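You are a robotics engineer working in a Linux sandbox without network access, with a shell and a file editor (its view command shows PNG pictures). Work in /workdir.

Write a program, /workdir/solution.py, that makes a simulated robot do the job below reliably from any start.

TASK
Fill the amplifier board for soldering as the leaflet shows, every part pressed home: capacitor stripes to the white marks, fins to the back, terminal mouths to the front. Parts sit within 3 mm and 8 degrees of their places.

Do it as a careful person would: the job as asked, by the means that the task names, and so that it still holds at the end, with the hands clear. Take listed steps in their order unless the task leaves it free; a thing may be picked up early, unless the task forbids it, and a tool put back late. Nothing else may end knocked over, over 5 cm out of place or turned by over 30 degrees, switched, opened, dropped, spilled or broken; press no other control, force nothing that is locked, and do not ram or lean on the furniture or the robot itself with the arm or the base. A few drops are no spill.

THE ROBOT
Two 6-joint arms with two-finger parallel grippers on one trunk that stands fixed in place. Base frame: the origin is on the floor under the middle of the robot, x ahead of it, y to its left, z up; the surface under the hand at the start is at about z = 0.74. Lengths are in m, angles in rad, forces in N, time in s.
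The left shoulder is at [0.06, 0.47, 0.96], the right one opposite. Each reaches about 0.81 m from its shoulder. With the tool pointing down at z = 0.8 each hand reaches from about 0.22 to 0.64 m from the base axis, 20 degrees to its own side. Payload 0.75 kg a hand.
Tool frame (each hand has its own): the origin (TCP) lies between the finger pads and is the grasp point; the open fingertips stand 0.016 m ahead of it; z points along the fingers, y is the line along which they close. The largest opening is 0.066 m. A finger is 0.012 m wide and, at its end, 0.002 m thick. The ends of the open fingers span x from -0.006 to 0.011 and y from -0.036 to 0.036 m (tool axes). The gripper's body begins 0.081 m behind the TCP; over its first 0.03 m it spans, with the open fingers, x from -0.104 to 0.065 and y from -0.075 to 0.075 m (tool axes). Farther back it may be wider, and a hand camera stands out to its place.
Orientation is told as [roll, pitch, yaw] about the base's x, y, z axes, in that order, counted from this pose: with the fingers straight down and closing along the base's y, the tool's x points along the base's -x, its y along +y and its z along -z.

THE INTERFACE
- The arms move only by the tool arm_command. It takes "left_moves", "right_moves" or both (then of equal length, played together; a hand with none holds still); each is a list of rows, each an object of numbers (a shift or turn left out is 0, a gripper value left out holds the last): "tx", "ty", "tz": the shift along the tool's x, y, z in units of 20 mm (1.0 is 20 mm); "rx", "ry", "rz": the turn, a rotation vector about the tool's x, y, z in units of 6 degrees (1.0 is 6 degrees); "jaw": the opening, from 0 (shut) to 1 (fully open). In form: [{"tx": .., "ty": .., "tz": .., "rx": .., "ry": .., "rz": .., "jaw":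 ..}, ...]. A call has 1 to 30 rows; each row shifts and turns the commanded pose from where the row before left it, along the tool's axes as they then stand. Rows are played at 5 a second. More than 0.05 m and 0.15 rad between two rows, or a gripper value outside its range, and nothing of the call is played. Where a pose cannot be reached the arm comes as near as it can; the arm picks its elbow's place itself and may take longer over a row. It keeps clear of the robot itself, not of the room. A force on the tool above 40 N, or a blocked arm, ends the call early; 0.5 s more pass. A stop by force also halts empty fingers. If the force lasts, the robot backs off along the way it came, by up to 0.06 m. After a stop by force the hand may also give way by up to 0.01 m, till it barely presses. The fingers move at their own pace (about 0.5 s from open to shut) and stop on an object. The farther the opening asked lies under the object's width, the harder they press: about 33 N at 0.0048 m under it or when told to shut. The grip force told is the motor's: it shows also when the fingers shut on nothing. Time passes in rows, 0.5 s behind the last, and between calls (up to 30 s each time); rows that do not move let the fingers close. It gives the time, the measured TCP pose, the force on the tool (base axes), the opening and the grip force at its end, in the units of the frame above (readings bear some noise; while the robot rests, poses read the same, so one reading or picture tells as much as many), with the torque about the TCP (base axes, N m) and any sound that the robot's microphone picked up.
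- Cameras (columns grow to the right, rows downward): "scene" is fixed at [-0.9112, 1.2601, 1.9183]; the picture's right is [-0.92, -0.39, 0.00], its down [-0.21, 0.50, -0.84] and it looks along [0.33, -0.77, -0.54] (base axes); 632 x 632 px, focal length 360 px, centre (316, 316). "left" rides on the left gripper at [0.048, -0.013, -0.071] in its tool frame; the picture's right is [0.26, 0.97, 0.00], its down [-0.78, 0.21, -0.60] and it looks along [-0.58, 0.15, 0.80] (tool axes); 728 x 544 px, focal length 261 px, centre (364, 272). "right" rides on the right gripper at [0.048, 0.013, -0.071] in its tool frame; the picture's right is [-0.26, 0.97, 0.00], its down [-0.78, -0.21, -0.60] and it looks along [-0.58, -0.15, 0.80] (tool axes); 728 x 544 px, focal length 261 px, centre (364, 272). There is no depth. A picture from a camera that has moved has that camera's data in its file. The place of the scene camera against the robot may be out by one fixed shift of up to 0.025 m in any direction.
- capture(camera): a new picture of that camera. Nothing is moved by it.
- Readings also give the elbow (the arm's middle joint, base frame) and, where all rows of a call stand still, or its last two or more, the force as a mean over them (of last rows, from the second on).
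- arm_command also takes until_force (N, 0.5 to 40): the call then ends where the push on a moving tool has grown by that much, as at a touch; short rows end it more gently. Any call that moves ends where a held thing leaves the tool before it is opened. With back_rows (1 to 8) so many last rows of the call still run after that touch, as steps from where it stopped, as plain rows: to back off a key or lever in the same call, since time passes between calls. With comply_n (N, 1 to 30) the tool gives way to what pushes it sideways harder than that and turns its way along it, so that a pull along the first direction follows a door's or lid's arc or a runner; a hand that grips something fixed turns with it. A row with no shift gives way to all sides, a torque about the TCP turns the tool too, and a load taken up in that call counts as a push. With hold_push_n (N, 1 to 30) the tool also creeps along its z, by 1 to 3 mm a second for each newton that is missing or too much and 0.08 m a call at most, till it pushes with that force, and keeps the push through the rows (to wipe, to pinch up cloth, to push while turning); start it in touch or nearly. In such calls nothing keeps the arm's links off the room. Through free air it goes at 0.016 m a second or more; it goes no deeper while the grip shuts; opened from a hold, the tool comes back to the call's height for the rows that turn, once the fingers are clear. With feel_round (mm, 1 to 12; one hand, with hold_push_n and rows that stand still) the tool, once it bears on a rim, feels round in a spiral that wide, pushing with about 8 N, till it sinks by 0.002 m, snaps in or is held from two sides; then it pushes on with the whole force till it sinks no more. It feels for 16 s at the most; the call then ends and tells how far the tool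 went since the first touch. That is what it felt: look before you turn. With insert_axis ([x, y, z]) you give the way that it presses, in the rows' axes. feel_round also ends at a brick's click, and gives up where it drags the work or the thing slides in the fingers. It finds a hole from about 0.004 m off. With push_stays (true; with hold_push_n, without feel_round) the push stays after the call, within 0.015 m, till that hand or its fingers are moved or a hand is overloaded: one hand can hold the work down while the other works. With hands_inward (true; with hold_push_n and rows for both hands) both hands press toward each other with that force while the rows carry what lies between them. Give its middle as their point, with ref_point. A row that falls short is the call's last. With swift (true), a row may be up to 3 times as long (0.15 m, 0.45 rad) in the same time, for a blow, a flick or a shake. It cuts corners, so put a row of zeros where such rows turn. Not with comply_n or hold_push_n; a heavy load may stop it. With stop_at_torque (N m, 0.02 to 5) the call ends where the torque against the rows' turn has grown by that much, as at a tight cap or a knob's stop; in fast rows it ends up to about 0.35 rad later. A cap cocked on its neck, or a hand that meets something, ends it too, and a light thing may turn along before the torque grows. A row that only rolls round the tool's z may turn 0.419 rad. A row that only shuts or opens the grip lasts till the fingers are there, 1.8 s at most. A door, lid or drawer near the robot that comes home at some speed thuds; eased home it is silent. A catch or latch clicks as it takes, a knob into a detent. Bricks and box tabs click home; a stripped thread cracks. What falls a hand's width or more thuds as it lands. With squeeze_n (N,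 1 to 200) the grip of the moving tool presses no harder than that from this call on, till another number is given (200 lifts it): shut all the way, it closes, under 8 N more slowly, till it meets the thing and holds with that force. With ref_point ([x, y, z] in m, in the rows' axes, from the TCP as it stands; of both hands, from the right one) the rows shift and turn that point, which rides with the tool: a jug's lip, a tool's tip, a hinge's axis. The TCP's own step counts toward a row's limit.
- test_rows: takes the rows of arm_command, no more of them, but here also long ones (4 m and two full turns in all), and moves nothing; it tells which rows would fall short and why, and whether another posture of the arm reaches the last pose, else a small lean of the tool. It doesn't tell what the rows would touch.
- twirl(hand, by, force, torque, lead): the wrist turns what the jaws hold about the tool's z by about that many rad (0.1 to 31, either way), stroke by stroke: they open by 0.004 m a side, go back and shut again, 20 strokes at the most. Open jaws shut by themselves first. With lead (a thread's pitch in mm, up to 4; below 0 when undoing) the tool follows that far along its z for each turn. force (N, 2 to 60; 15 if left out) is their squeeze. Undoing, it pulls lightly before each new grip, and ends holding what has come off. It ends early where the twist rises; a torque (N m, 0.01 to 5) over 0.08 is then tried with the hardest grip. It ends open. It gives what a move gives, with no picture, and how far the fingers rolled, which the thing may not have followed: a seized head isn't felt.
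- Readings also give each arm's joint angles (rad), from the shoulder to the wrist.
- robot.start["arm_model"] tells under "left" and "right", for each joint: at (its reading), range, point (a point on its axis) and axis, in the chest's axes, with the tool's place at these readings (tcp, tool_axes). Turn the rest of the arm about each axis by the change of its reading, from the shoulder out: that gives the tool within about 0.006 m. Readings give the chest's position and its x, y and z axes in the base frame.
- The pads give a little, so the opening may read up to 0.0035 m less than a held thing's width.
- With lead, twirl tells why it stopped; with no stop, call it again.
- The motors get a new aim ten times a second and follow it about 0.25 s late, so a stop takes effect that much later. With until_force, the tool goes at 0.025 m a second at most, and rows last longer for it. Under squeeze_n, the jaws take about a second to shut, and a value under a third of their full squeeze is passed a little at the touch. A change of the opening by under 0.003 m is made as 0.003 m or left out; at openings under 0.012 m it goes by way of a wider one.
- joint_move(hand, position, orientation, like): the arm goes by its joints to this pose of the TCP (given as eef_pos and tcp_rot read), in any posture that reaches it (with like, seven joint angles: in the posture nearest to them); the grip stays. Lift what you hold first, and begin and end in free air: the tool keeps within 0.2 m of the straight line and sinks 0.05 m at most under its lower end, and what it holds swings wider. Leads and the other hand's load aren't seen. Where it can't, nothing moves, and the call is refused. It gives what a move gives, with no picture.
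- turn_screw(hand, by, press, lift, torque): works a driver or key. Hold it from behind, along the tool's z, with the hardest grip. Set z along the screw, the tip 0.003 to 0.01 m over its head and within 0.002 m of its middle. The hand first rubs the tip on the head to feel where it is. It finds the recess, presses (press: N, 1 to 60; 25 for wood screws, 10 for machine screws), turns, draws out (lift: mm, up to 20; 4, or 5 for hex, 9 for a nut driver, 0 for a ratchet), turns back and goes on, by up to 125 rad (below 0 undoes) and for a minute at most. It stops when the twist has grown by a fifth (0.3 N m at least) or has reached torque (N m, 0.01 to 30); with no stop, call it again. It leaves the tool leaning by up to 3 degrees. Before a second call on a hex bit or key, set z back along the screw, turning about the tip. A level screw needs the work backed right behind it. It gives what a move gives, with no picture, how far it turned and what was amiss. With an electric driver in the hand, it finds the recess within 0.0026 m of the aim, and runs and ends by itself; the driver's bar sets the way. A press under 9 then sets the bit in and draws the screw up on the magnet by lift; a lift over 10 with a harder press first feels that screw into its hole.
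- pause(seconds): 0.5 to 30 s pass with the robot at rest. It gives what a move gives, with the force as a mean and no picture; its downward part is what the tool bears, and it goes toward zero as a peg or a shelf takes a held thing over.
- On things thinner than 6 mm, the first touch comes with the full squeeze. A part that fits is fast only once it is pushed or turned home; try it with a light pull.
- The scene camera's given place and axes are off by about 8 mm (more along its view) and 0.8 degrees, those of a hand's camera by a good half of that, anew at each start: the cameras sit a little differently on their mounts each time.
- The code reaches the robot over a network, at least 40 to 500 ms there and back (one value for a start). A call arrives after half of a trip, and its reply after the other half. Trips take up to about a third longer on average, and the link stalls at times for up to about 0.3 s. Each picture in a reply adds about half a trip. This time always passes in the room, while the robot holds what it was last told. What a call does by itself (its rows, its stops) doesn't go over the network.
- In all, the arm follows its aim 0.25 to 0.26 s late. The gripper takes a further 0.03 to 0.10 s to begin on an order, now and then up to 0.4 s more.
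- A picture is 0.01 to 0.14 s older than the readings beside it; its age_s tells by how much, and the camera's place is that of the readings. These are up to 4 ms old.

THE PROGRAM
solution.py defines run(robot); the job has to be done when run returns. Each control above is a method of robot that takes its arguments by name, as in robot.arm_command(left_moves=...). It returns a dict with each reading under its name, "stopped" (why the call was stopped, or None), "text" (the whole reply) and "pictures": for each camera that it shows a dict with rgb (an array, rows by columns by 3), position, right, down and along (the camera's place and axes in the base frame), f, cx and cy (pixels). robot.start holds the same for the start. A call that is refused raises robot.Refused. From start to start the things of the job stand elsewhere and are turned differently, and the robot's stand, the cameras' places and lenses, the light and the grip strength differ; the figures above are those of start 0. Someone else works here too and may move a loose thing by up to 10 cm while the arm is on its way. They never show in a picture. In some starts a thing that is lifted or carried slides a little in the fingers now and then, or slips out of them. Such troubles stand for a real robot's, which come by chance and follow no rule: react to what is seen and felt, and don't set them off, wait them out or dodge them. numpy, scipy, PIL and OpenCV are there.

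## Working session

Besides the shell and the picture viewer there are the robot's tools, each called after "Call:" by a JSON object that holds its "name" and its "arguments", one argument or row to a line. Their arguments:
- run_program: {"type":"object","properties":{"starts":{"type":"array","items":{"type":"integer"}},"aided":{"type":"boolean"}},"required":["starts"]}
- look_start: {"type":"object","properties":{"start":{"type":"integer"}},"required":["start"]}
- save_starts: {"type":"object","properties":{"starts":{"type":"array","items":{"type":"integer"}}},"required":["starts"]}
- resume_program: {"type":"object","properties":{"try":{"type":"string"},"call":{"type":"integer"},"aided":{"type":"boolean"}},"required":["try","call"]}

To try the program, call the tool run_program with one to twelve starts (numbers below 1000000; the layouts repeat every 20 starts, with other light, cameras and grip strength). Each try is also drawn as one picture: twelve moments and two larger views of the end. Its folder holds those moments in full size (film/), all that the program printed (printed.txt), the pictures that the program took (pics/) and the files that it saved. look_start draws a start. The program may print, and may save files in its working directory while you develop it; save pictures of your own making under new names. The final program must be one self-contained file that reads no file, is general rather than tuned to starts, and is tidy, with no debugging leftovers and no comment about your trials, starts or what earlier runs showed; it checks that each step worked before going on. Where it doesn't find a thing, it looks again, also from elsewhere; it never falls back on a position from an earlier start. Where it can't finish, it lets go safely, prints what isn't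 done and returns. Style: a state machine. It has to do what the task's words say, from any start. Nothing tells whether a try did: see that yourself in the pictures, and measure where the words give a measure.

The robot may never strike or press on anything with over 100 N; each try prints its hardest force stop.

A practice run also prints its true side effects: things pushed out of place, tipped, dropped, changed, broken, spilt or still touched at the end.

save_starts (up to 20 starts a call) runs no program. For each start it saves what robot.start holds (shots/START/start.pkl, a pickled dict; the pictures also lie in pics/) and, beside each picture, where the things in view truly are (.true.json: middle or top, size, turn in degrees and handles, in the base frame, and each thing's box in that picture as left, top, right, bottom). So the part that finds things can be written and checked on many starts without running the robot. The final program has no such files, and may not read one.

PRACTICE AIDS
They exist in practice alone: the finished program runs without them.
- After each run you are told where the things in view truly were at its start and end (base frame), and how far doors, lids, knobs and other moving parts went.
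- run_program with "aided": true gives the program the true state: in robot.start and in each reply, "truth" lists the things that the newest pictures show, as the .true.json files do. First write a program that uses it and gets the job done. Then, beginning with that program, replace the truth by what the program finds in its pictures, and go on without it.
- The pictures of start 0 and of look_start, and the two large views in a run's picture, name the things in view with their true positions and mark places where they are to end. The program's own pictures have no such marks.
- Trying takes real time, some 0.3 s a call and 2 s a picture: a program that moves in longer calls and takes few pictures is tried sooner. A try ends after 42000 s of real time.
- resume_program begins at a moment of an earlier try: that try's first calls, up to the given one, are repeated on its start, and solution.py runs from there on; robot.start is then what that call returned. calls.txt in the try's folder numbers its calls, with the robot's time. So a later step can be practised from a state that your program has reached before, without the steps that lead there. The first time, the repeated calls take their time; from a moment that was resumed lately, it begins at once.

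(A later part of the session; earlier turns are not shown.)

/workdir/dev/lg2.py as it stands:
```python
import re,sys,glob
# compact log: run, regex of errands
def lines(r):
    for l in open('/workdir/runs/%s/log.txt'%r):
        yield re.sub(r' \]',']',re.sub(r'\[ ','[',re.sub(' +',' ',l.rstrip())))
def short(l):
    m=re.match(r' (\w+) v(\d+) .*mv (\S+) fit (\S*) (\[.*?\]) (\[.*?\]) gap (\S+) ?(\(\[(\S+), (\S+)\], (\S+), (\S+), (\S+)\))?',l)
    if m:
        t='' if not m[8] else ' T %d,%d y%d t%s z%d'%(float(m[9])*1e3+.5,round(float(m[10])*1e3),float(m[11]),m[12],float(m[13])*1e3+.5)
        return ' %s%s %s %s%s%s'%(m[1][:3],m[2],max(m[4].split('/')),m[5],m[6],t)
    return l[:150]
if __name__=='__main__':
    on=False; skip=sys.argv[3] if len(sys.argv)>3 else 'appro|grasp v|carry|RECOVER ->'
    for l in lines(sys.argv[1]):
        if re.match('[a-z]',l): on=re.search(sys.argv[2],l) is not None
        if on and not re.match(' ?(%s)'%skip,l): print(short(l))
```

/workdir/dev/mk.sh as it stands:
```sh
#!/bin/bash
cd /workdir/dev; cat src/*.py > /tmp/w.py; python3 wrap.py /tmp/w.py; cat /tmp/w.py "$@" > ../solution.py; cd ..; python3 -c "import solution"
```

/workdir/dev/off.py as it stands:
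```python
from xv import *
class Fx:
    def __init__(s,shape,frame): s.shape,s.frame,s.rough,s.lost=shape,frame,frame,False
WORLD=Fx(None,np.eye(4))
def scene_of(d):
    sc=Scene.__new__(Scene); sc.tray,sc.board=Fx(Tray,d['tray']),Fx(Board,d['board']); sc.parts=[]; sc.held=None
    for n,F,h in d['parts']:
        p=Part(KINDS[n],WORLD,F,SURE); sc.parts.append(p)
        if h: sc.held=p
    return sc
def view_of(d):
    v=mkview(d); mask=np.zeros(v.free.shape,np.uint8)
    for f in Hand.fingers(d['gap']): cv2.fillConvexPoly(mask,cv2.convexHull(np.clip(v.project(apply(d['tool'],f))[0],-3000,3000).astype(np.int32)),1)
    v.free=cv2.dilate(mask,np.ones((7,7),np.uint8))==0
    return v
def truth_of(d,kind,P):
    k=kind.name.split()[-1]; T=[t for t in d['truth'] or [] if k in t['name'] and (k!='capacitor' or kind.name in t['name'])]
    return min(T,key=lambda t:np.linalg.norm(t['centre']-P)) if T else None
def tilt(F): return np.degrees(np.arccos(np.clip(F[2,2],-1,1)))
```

Call:
{"name": "run_program", "arguments": {
  "starts": [429,340,449,453,469,473,452,448],
  "aided": true
}}

```text
start 429: the program ran to its end; ended at 247 s after 148 calls; force stops 0; side effects: none; picture: runs/040_start429/film.png
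truly, at the start (base frame, m): big capacitor middle [0.64, 0.21, 0.782], turned -90.0 degrees; big capacitor middle [0.64, 0.35, 0.782], turned 90.0 degrees; medium capacitor middle [0.565, 0.21, 0.777], turned -90.0 degrees; medium capacitor middle [0.64, -0.35, 0.777], turned -90.0 degrees; slim capacitor middle [0.49, 0.28, 0.773], turned 90.0 degrees; cement resistor middle [0.49, 0.21, 0.774], turned -90.0 degrees; cement resistor middle [0.565, 0.28, 0.774], turned -90.0 degrees; copper coil middle [0.565, 0.35, 0.772], turned -90.0 degrees; copper coil middle [0.565, -0.21, 0.772], turned -90.0 degrees; finned transistor middle [0.645, 0.28, 0.777], turned -90.0 degrees; finned transistor middle [0.645, -0.21, 0.777], turned -90.0 degrees; speaker relay middle [0.64, -0.28, 0.774], turned 90.0 degrees; bridge rectifier middle [0.49, 0.35, 0.772], turned -90.0 degrees; terminal block middle [0.49, -0.21, 0.771], turned -90.0 degrees; terminal block middle [0.565, -0.28, 0.771], turned 90.0 degrees; cartridge fuse middle [0.459, 0.045, 0.764], turned -90.0 degrees
truly, at the end (base frame, m): big capacitor middle [0.64, 0.21, 0.782], turned -90.0 degrees; big capacitor middle [0.64, 0.35, 0.782], turned 90.0 degrees; medium capacitor middle [0.64, -0.35, 0.777], turned -90.0 degrees; cement resistor middle [0.49, -0.28, 0.774], turned -90.0 degrees; cement resistor middle [0.565, -0.35, 0.774], turned -90.0 degrees; copper coil middle [0.565, -0.21, 0.772], turned -90.0 degrees; finned transistor middle [0.645, -0.21, 0.777], turned -90.0 degrees; speaker relay middle [0.64, -0.28, 0.774], turned 90.0 degrees; terminal block middle [0.49, -0.21, 0.771], turned -90.0 degrees; terminal block middle [0.565, -0.28, 0.771], turned 90.0 degrees; cartridge fuse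 middle [0.531, 0.116, 0.802], turned -90.0 degrees; cartridge fuse middle [0.53, 0.065, 0.801], turned -90.0 degrees
Not pressed home: terminal block, terminal block, relay, rectifier, coil, coil, resistor, resistor, resistor, resistor, slim capacitor, slim capacitor, medium capacitor, medium capacitor, transistor, transistor, big capacitor, big capacitor.
calls 148 time 356

start 340: the program ran to its end; ended at 200 s after 151 calls; force stops 0; side effects: none; picture: runs/040_start340/film.png
truly, at the start (base frame, m): big capacitor middle [0.64, 0.21, 0.782], turned -90.0 degrees; big capacitor middle [0.64, 0.35, 0.782], turned 90.0 degrees; medium capacitor middle [0.565, 0.21, 0.777], turned -90.0 degrees; medium capacitor middle [0.64, -0.35, 0.777], turned -90.0 degrees; slim capacitor middle [0.49, 0.28, 0.773], turned 90.0 degrees; slim capacitor middle [0.49, -0.35, 0.773], turned -90.0 degrees; cement resistor middle [0.49, 0.21, 0.774], turned -90.0 degrees; cement resistor middle [0.565, 0.28, 0.774], turned -90.0 degrees; cement resistor middle [0.49, -0.28, 0.774], turned -90.0 degrees; copper coil middle [0.565, 0.35, 0.772], turned -90.0 degrees; copper coil middle [0.565, -0.21, 0.772], turned -90.0 degrees; finned transistor middle [0.645, 0.28, 0.777], turned -90.0 degrees; finned transistor middle [0.645, -0.21, 0.777], turned -90.0 degrees; speaker relay middle [0.64, -0.28, 0.774], turned 90.0 degrees; bridge rectifier middle [0.49, 0.35, 0.772], turned -90.0 degrees; terminal block middle [0.49, -0.21, 0.771], turned -90.0 degrees
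truly, at the end (base frame, m): big capacitor middle [0.64, 0.21, 0.782], turned -90.0 degrees; big capacitor middle [0.64, 0.35, 0.782], turned 90.0 degrees; medium capacitor middle [0.64, -0.35, 0.777], turned -90.0 degrees; slim capacitor middle [0.49, -0.35, 0.773], turned -90.0 degrees; cement resistor middle [0.49, -0.28, 0.774], turned -90.0 degrees; cement resistor middle [0.565, -0.35, 0.774], turned -90.0 degrees; copper coil middle [0.565, -0.21, 0.772], turned -90.0 degrees; finned transistor middle [0.645, 0.28, 0.777], turned -90.0 degrees; speaker relay middle [0.64, -0.28, 0.774], turned 90.0 degrees; terminal block middle [0.49, -0.21, 0.771], turned -90.0 degrees; terminal block middle [0.565, -0.28, 0.771], turned 90.0 degrees; cartridge fuse middle [0.53, 0.114, 0.802], turned -90.0 degrees; cartridge fuse middle [0.53, 0.064, 0.801], turned -90.0 degrees
Not pressed home: terminal block, terminal block, relay, rectifier, coil, coil, resistor, resistor, resistor, resistor, slim capacitor, slim capacitor, medium capacitor, medium capacitor, transistor, transistor, big capacitor, big capacitor.
calls 151 time 306

start 449: the program ran to its end; ended at 224 s after 152 calls; force stops 0; side effects: none; picture: runs/040_start449/film.png
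truly, at the start (base frame, m): big capacitor middle [0.64, 0.21, 0.782], turned -90.0 degrees; big capacitor middle [0.64, 0.35, 0.782], turned 90.0 degrees; medium capacitor middle [0.565, 0.21, 0.777], turned -90.0 degrees; medium capacitor middle [0.64, -0.35, 0.777], turned -90.0 degrees; slim capacitor middle [0.49, 0.28, 0.773], turned 90.0 degrees; cement resistor middle [0.49, 0.21, 0.774], turned -90.0 degrees; cement resistor middle [0.565, 0.28, 0.774], turned -90.0 degrees; cement resistor middle [0.49, -0.28, 0.774], turned -90.0 degrees; cement resistor middle [0.565, -0.35, 0.774], turned -90.0 degrees; copper coil middle [0.565, 0.35, 0.772], turned -90.0 degrees; copper coil middle [0.565, -0.21, 0.772], turned -90.0 degrees; finned transistor middle [0.645, 0.28, 0.777], turned -90.0 degrees; finned transistor middle [0.645, -0.21, 0.777], turned -90.0 degrees; speaker relay middle [0.64, -0.28, 0.774], turned 90.0 degrees; bridge rectifier middle [0.49, 0.35, 0.772], turned -90.0 degrees; terminal block middle [0.49, -0.21, 0.771], turned -90.0 degrees
truly, at the end (base frame, m): big capacitor middle [0.64, 0.21, 0.782], turned -90.0 degrees; big capacitor middle [0.64, 0.35, 0.782], turned 90.0 degrees; medium capacitor middle [0.565, 0.21, 0.777], turned -90.0 degrees; medium capacitor middle [0.64, -0.35, 0.777], turned -90.0 degrees; slim capacitor middle [0.49, -0.35, 0.773], turned -90.0 degrees; cement resistor middle [0.49, -0.28, 0.774], turned -90.0 degrees; cement resistor middle [0.565, -0.35, 0.774], turned -90.0 degrees; copper coil middle [0.565, -0.21, 0.772], turned -90.0 degrees; finned transistor middle [0.645, 0.28, 0.777], turned -90.0 degrees; speaker relay middle [0.64, -0.28, 0.774], turned 90.0 degrees; bridge rectifier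 middle [0.49, 0.35, 0.772], turned -90.0 degrees; terminal block middle [0.49, -0.21, 0.771], turned -90.0 degrees; terminal block middle [0.565, -0.28, 0.771], turned 90.0 degrees; cartridge fuse middle [0.531, 0.114, 0.801], turned -90.0 degrees; cartridge fuse middle [0.531, 0.063, 0.801], turned -90.0 degrees
Not pressed home: terminal block, terminal block, relay, rectifier, coil, coil, resistor, resistor, resistor, resistor, slim capacitor, slim capacitor, medium capacitor, medium capacitor, transistor, transistor, big capacitor, big capacitor.
calls 152 time 342

start 453: the program ran to its end; ended at 191 s after 124 calls; force stops 0; side effects: none; picture: runs/040_start453/film.png
truly, at the start (base frame, m): big capacitor middle [0.64, 0.21, 0.782], turned -90.0 degrees; big capacitor middle [0.64, 0.35, 0.782], turned 90.0 degrees; medium capacitor middle [0.565, 0.21, 0.777], turned -90.0 degrees; medium capacitor middle [0.64, -0.35, 0.777], turned -90.0 degrees; slim capacitor middle [0.49, 0.28, 0.773], turned 90.0 degrees; cement resistor middle [0.49, 0.21, 0.774], turned -90.0 degrees; cement resistor middle [0.565, 0.28, 0.774], turned -90.0 degrees; cement resistor middle [0.49, -0.28, 0.774], turned -90.0 degrees; cement resistor middle [0.565, -0.35, 0.774], turned -90.0 degrees; copper coil middle [0.565, 0.35, 0.772], turned -90.0 degrees; copper coil middle [0.565, -0.21, 0.772], turned -90.0 degrees; finned transistor middle [0.645, 0.28, 0.777], turned -90.0 degrees; finned transistor middle [0.645, -0.21, 0.777], turned -90.0 degrees; speaker relay middle [0.64, -0.28, 0.774], turned 90.0 degrees; bridge rectifier middle [0.49, 0.35, 0.772], turned -90.0 degrees; terminal block middle [0.49, -0.21, 0.771], turned -90.0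 degrees
truly, at the end (base frame, m): big capacitor middle [0.64, 0.35, 0.782], turned 90.0 degrees; medium capacitor middle [0.64, -0.35, 0.777], turned -90.0 degrees; cement resistor middle [0.49, -0.28, 0.774], turned -90.0 degrees; cement resistor middle [0.565, -0.35, 0.774], turned -90.0 degrees; copper coil middle [0.565, -0.21, 0.772], turned -90.0 degrees; finned transistor middle [0.645, 0.28, 0.777], turned -90.0 degrees; finned transistor middle [0.645, -0.21, 0.777], turned -90.0 degrees; speaker relay middle [0.64, -0.28, 0.774], turned 90.0 degrees; terminal block middle [0.49, -0.21, 0.771], turned -90.0 degrees; terminal block middle [0.565, -0.28, 0.771], turned 90.0 degrees; cartridge fuse middle [0.53, 0.115, 0.801], turned -90.0 degrees; cartridge fuse middle [0.53, 0.064, 0.801], turned -90.0 degrees
survey: the tray or the board isn't where it was
Not pressed home: terminal block, terminal block, relay, rectifier, coil, coil, resistor, resistor, resistor, resistor, slim capacitor, slim capacitor, medium capacitor, medium capacitor, transistor, transistor, big capacitor, big capacitor.
calls 124 time 286

start 469: the program ran to its end; ended at 267 s after 196 calls; force stops 0; side effects: none; picture: runs/040_start469/film.png
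truly, at the start (base frame, m): big capacitor middle [0.64, 0.21, 0.782], turned -90.0 degrees; big capacitor middle [0.64, 0.35, 0.782], turned 90.0 degrees; medium capacitor middle [0.565, 0.21, 0.777], turned -90.0 degrees; medium capacitor middle [0.64, -0.35, 0.777], turned -90.0 degrees; slim capacitor middle [0.49, 0.28, 0.773], turned 90.0 degrees; cement resistor middle [0.49, 0.21, 0.774], turned -90.0 degrees; cement resistor middle [0.565, 0.28, 0.774], turned -90.0 degrees; cement resistor middle [0.49, -0.28, 0.774], turned -90.0 degrees; copper coil middle [0.565, 0.35, 0.772], turned -90.0 degrees; copper coil middle [0.565, -0.21, 0.772], turned -90.0 degrees; finned transistor middle [0.645, 0.28, 0.777], turned -90.0 degrees; finned transistor middle [0.645, -0.21, 0.777], turned -90.0 degrees; speaker relay middle [0.64, -0.28, 0.774], turned 90.0 degrees; bridge rectifier middle [0.49, 0.35, 0.772], turned -90.0 degrees; terminal block middle [0.49, -0.21, 0.771], turned -90.0 degrees; terminal block middle [0.565, -0.28, 0.771], turned 90.0 degrees
truly, at the end (base frame, m): big capacitor middle [0.64, 0.21, 0.782], turned -90.0 degrees; big capacitor middle [0.64, 0.35, 0.782], turned 90.0 degrees; medium capacitor middle [0.64, -0.35, 0.777], turned -90.0 degrees; slim capacitor middle [0.49, -0.35, 0.773], turned -90.0 degrees; cement resistor middle [0.565, -0.35, 0.774], turned -90.0 degrees; copper coil middle [0.565, -0.21, 0.772], turned -90.0 degrees; finned transistor middle [0.645, -0.21, 0.777], turned -90.0 degrees; speaker relay middle [0.64, -0.28, 0.774], turned 90.0 degrees; terminal block middle [0.49, -0.21, 0.771], turned -90.0 degrees; terminal block middle [0.565, -0.28, 0.771], turned 90.0 degrees; cartridge fuse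 middle [0.529, 0.118, 0.801], turned -90.0 degrees; cartridge fuse middle [0.529, 0.067, 0.801], turned -90.0 degrees
push: the fuse isn't home
Not pressed home: terminal block, terminal block, relay, rectifier, coil, coil, resistor, resistor, resistor, resistor, slim capacitor, slim capacitor, medium capacitor, medium capacitor, transistor, transistor, big capacitor, big capacitor.
calls 196 time 449

start 473: the program ran to its end; ended at 199 s after 146 calls; force stops 0; side effects: none; picture: runs/040_start473/film.png
truly, at the start (base frame, m): big capacitor middle [0.64, 0.21, 0.782], turned -90.0 degrees; big capacitor middle [0.64, 0.35, 0.782], turned 90.0 degrees; medium capacitor middle [0.565, 0.21, 0.777], turned -90.0 degrees; medium capacitor middle [0.64, -0.35, 0.777], turned -90.0 degrees; slim capacitor middle [0.49, 0.28, 0.773], turned 90.0 degrees; cement resistor middle [0.49, 0.21, 0.774], turned -90.0 degrees; cement resistor middle [0.565, 0.28, 0.774], turned -90.0 degrees; cement resistor middle [0.49, -0.28, 0.774], turned -90.0 degrees; copper coil middle [0.565, 0.35, 0.772], turned -90.0 degrees; copper coil middle [0.565, -0.21, 0.772], turned -90.0 degrees; finned transistor middle [0.645, 0.28, 0.777], turned -90.0 degrees; finned transistor middle [0.645, -0.21, 0.777], turned -90.0 degrees; speaker relay middle [0.64, -0.28, 0.774], turned 90.0 degrees; bridge rectifier middle [0.49, 0.35, 0.772], turned -90.0 degrees; terminal block middle [0.49, -0.21, 0.771], turned -90.0 degrees; terminal block middle [0.565, -0.28, 0.771], turned 90.0 degrees
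truly, at the end (base frame, m): big capacitor middle [0.64, 0.21, 0.782], turned -90.0 degrees; big capacitor middle [0.64, 0.35, 0.782], turned 90.0 degrees; medium capacitor middle [0.565, 0.21, 0.777], turned -90.0 degrees; medium capacitor middle [0.64, -0.35, 0.777], turned -90.0 degrees; slim capacitor middle [0.49, -0.35, 0.773], turned -90.0 degrees; cement resistor middle [0.49, 0.21, 0.774], turned -90.0 degrees; cement resistor middle [0.565, 0.28, 0.774], turned -90.0 degrees; cement resistor middle [0.565, -0.35, 0.774], turned -90.0 degrees; copper coil middle [0.565, 0.35, 0.772], turned -90.0 degrees; finned transistor middle [0.645, 0.28, 0.777], turned -90.0 degrees; finned transistor middle [0.645, -0.21, 0.777], turned -90.0 degrees; speaker relay middle [0.64, -0.28, 0.774], turned 90.0 degrees; terminal block middle [0.49, -0.21, 0.771], turned -90.0 degrees; cartridge fuse middle [0.53, 0.115, 0.801], turned -90.0 degrees; cartridge fuse middle [0.53, 0.065, 0.801], turned -90.0 degrees
Not pressed home: terminal block, terminal block, relay, rectifier, coil, coil, resistor, resistor, resistor, resistor, slim capacitor, slim capacitor, medium capacitor, medium capacitor, transistor, transistor, big capacitor, big capacitor.
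calls 146 time 300

start 452: the program ran to its end; ended at 339 s after 190 calls; force stops 0; side effects: none; picture: runs/040_start452/film.png
truly, at the start (base frame, m): big capacitor middle [0.64, 0.21, 0.782], turned -90.0 degrees; big capacitor middle [0.64, 0.35, 0.782], turned 90.0 degrees; medium capacitor middle [0.565, 0.21, 0.777], turned -90.0 degrees; medium capacitor middle [0.64, -0.35, 0.777], turned -90.0 degrees; slim capacitor middle [0.49, 0.28, 0.773], turned 90.0 degrees; cement resistor middle [0.49, 0.21, 0.774], turned -90.0 degrees; cement resistor middle [0.565, 0.28, 0.774], turned -90.0 degrees; cement resistor middle [0.49, -0.28, 0.774], turned -90.0 degrees; cement resistor middle [0.565, -0.35, 0.774], turned -90.0 degrees; copper coil middle [0.565, 0.35, 0.772], turned -90.0 degrees; copper coil middle [0.565, -0.21, 0.772], turned -90.0 degrees; finned transistor middle [0.645, 0.28, 0.777], turned -90.0 degrees; finned transistor middle [0.645, -0.21, 0.777], turned -90.0 degrees; speaker relay middle [0.64, -0.28, 0.774], turned 90.0 degrees; bridge rectifier middle [0.49, 0.35, 0.772], turned -90.0 degrees; terminal block middle [0.49, -0.21, 0.771], turned -90.0 degrees
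truly, at the end (base frame, m): big capacitor middle [0.64, 0.35, 0.782], turned 90.0 degrees; medium capacitor middle [0.64, -0.35, 0.777], turned -90.0 degrees; slim capacitor middle [0.49, -0.35, 0.773], turned -90.0 degrees; cement resistor middle [0.49, -0.28, 0.774], turned -90.0 degrees; cement resistor middle [0.565, -0.35, 0.774], turned -90.0 degrees; copper coil middle [0.565, -0.21, 0.772], turned -90.0 degrees; finned transistor middle [0.645, -0.21, 0.777], turned -90.0 degrees; speaker relay middle [0.64, -0.28, 0.774], turned 90.0 degrees; bridge rectifier middle [0.49, 0.35, 0.772], turned -90.0 degrees; terminal block middle [0.49, -0.21, 0.771], turned -90.0 degrees; terminal block middle [0.565, -0.28, 0.771], turned 90.0 degrees; cartridge fuse middle [0.531, 0.115, 0.801], turned -90.0 degrees; cartridge fuse middle [0.531, 0.064, 0.801], turned -90.0 degrees
survey: the tray or the board isn't where it was
Not pressed home: terminal block, terminal block, relay, rectifier, coil, coil, resistor, resistor, resistor, resistor, slim capacitor, slim capacitor, medium capacitor, medium capacitor, transistor, transistor, big capacitor, big capacitor.
calls 190 time 423

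start 448: the program ran to its end; ended at 271 s after 187 calls; force stops 0; side effects: none; picture: runs/040_start448/film.png
truly, at the start (base frame, m): big capacitor middle [0.64, 0.21, 0.782], turned -90.0 degrees; big capacitor middle [0.64, 0.35, 0.782], turned 90.0 degrees; medium capacitor middle [0.565, 0.21, 0.777], turned -90.0 degrees; medium capacitor middle [0.64, -0.35, 0.777], turned -90.0 degrees; slim capacitor middle [0.49, 0.28, 0.773], turned 90.0 degrees; cement resistor middle [0.49, 0.21, 0.774], turned -90.0 degrees; cement resistor middle [0.565, 0.28, 0.774], turned -90.0 degrees; cement resistor middle [0.49, -0.28, 0.774], turned -90.0 degrees; cement resistor middle [0.565, -0.35, 0.774], turned -90.0 degrees; copper coil middle [0.565, 0.35, 0.772], turned -90.0 degrees; copper coil middle [0.565, -0.21, 0.772], turned -90.0 degrees; finned transistor middle [0.645, 0.28, 0.777], turned -90.0 degrees; finned transistor middle [0.645, -0.21, 0.777], turned -90.0 degrees; speaker relay middle [0.64, -0.28, 0.774], turned 90.0 degrees; bridge rectifier middle [0.49, 0.35, 0.772], turned -90.0 degrees; terminal block middle [0.49, -0.21, 0.771], turned -90.0 degrees
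truly, at the end (base frame, m): big capacitor middle [0.64, 0.21, 0.782], turned -90.0 degrees; big capacitor middle [0.64, 0.35, 0.782], turned 90.0 degrees; medium capacitor middle [0.64, -0.35, 0.777], turned -90.0 degrees; slim capacitor middle [0.49, -0.35, 0.773], turned -90.0 degrees; cement resistor middle [0.49, -0.28, 0.774], turned -90.0 degrees; cement resistor middle [0.565, -0.35, 0.774], turned -90.0 degrees; copper coil middle [0.565, -0.21, 0.772], turned -90.0 degrees; finned transistor middle [0.645, 0.28, 0.777], turned -90.0 degrees; speaker relay middle [0.64, -0.28, 0.774], turned 90.0 degrees; bridge rectifier middle [0.49, 0.35, 0.772], turned -90.0 degrees; terminal block middle [0.49, -0.21, 0.771], turned -90.0 degrees; terminal block middle [0.565, -0.28, 0.771], turned 90.0 degrees; cartridge fuse middle [0.531, 0.115, 0.801], turned -90.0 degrees; cartridge fuse middle [0.531, 0.063, 0.801], turned -90.0 degrees
Not pressed home: terminal block, terminal block, relay, rectifier, coil, coil, resistor, resistor, resistor, resistor, slim capacitor, slim capacitor, medium capacitor, medium capacitor, transistor, transistor, big capacitor, big capacitor.
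calls 187 time 362
```

```bash
cd /workdir/dev; for f in ../runs/040*/log.txt; do echo -n "$(basename $(dirname $f) | cut -c10-): "; grep -E "survey|SPOILT|SURVEY" $f | sed 's/  */ /g' | tr '\n' ';' | cut -c1-330; grep ^stock $f | cut -c1-12; done; ./py fu.py 040 | cut -c1-200; grep "^fuse" ../runs/040_start469/log.txt
```

```text
340:  survey left True [574.1 11.1] [582.6 12.5]; survey right True [562.7 2.6] [571.8 2.8];
stock 20 59 
429:  survey left True [561.3 5.1] [570.1 5.8]; survey right True [560.4 10. ] [569.4 10.2];
stock 20 59 
448:  survey left True [566. -5.4] [575.2 -5.2]; survey right True [564.3 -6.5] [573.4 -6.5];
stock 20 59 
449:  survey left True [560.8 5.2] [569.7 5.4]; survey right True [560.5 9.7] [569.6 9.8];
stock 20 59 
452:  survey left True [571.1 2.4] [580.3 2.3]; SPOILT; TROUBLE SURVEY the tray or the board isn't where it was call 5; survey left True [571.6 3.5] [581.4 4.1]; survey right True [569.4 -1.6] [578.7 -1.6];
stock 20 63 
453:  survey left True [565.4 5.5] [574.1 6.2]; SPOILT; TROUBLE SURVEY the tray or the board isn't where it was call 5; survey left True [564. 4.] [573.1 3.7]; survey right True [571.7 10.3] [580.8 10.4];
stock 20 63 
469:  survey left True [555.3 1.1] [564.5 0.7]; survey right True [560.3 8.8] [569.5 8.9];
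stock 20 59 
473:  survey left True [565.7 5.5] [574.4 6.6]; survey right True [569.9 6.3] [578.9 6.6];
stock 20 59 
340
   l9 ~0.6/1.5,-2.0 |2.7>-4.0@18 t1,1 s-1
   l18 ~1.2/1.5,-2.2 |1.2>-2.3@14S   others 
429
   l6 ~0.9/1.5,-2.2 |0.9>-0.2@22 t-0,4 s-18 |P-2.2>-2.2@5S
   l21 ~1.9/1.5,-1.7 |1.4>-1.5@10S   others 
448
   l12 ~1.3/1.5,-1.3 |3.8>-0.8@14S
   l21 ~1.8/1.5,-1.0 |4.0>-0.3@22S   others 
449
   l6 ~0.9/1.5,-1.3 |2.2>-2.2@14S
   l21 ~1.6/1.5,-3.0 |0.4>-2.4@14S   others 
452
   l12 ~0.9/1.5,-4.8 |3.4>1.4@22 t2,3 s1 |P-1.3>-3.5@10S
   l18 ~0.8/1.5,-2.6 |3.0>-0.5@14S   others 
453
   l6 ~1.3/1.5,-1.9 |3.3>-1.5@18S
   l21 ~0.9/1.5,-1.3 |2.9>-2.3@14S   others 
469
   l6 ~1.2/1.5,-1.8 |0.0>-2.1@10S
   l21 ~0.9/1.5,-1.6 |3.4>2.6@22 t4,6 s-4 |P1.2>-1.4@26 t0,5 s-7
   l18 ~1.1/1.5,-2.3 |3.7>-2.3@18S   others 
473
   l6 ~0.5/1.5,-1.3 |3.5>-4.7@22S
   l21 ~1.2/1.5,-2.1 |1.0>-0.2@22 t-0,3 s-4 |P-1.0>-3.0@10S   others 
fuse [-43.  113.2] [-105.7   45.2] left hd -90 ln 6 h 5 -> board call 59 t 157
fuse [-43.   62.2] [-105.6  -44.9] left hd -90 ln 21 h 6 -> board call 102 t 247
fuse [-43.   62.6] [-43.6  62.8] left hd -90 ln 18 h 6 -> board call 161 t 376
```

```bash
cd /workdir/dev; ./mk.sh; cp ../solution.py old/solution_run041.py; mkdir -p old/v35; cp src/* old/v35/; diff old/solution_run037.py ../solution.py | grep '^>' | cut -c1-125; grep -c -i -E "dbg|truth|pickle|SPOILT" ../solution.py; awk 'length>120' ../solution.py | wc -l
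```

```text
>         self.start_over()
> 
>     def start_over(self):
> def find_by_colour(view, shape, near=None):
>     """The rough pose of a flat shape whose front faces the robot, near a given pose or anywhere; None where too little
>     of it shows.
>     """
>     sought = near is None or np.linalg.norm(plane[..., :2] - near[:2, 3], axis=-1) < 0.16
>     best, found = (0.2 if near is None else 0.04) * np.maximum(model, 0).sum(), None
>         score = sought * sum(cv2.filter2D(seen, -1, cv2.warpAffine(wanted, turn, wanted.shape),
>                                           borderType=cv2.BORDER_CONSTANT)
>                              for seen, wanted in zip(maps, model) if wanted.any())
>     def start_over(self):
>         """Forget where the fixtures seemed to be, and all that was learnt from them."""
>         self.calibration.start_over()
>         for fixture in (self.tray, self.board):
>             fixture.rough, fixture.lost = None, True
> 
>         view.camera = arm.tool @ arm.mount
>         board = find_by_colour(view, Board)     # the tray's two halves look alike, but the board stands between them
>             rough = None if board is None else find_by_colour(view, fixture.shape, near=board)
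>     def find_fixtures(self, first=0):
>         """Look for the tray and the board from one lookout after another, beginning with the given one."""
>         lookouts = np.roll([(0.47, 0.15, -20), (0.40, 0.05, -10), (0.45, 0.3, -35), (0.5, 0.0, 0), (0.35, 0.2, 10)],
>                            -first, 0)
>     def look(self, fingers=False):
>         view = self.scene.look(self.arm, fingers)
>     TRIES = 16          # failures after which a place is left as it is
>     PATIENCE = 40       # troubles without progress after which the job is given up
>         if state is State.SURVEY:
>             return State.SURVEY if self.troubles < 5 else State.FINISH
>         self.place.failures += state is not State.INSPECT
>         if self.troubles < self.PATIENCE:
>         scene.start_over()
>             worker.find_fixtures(first=self.troubles)
>                     worker.look(fingers=True)
>             place.failures += 4
>             if part.kind is FUSE:       # its high end has to be lifted off an end stop, and to land farther from it
>                 away = pose(-0.4 * MM * np.clip(part.relative[2, 1] / (5 * DEG), -1, 1) * seat[:3, 1])
>                 place.seats = [away @ each for each in place.seats]
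0
0
```

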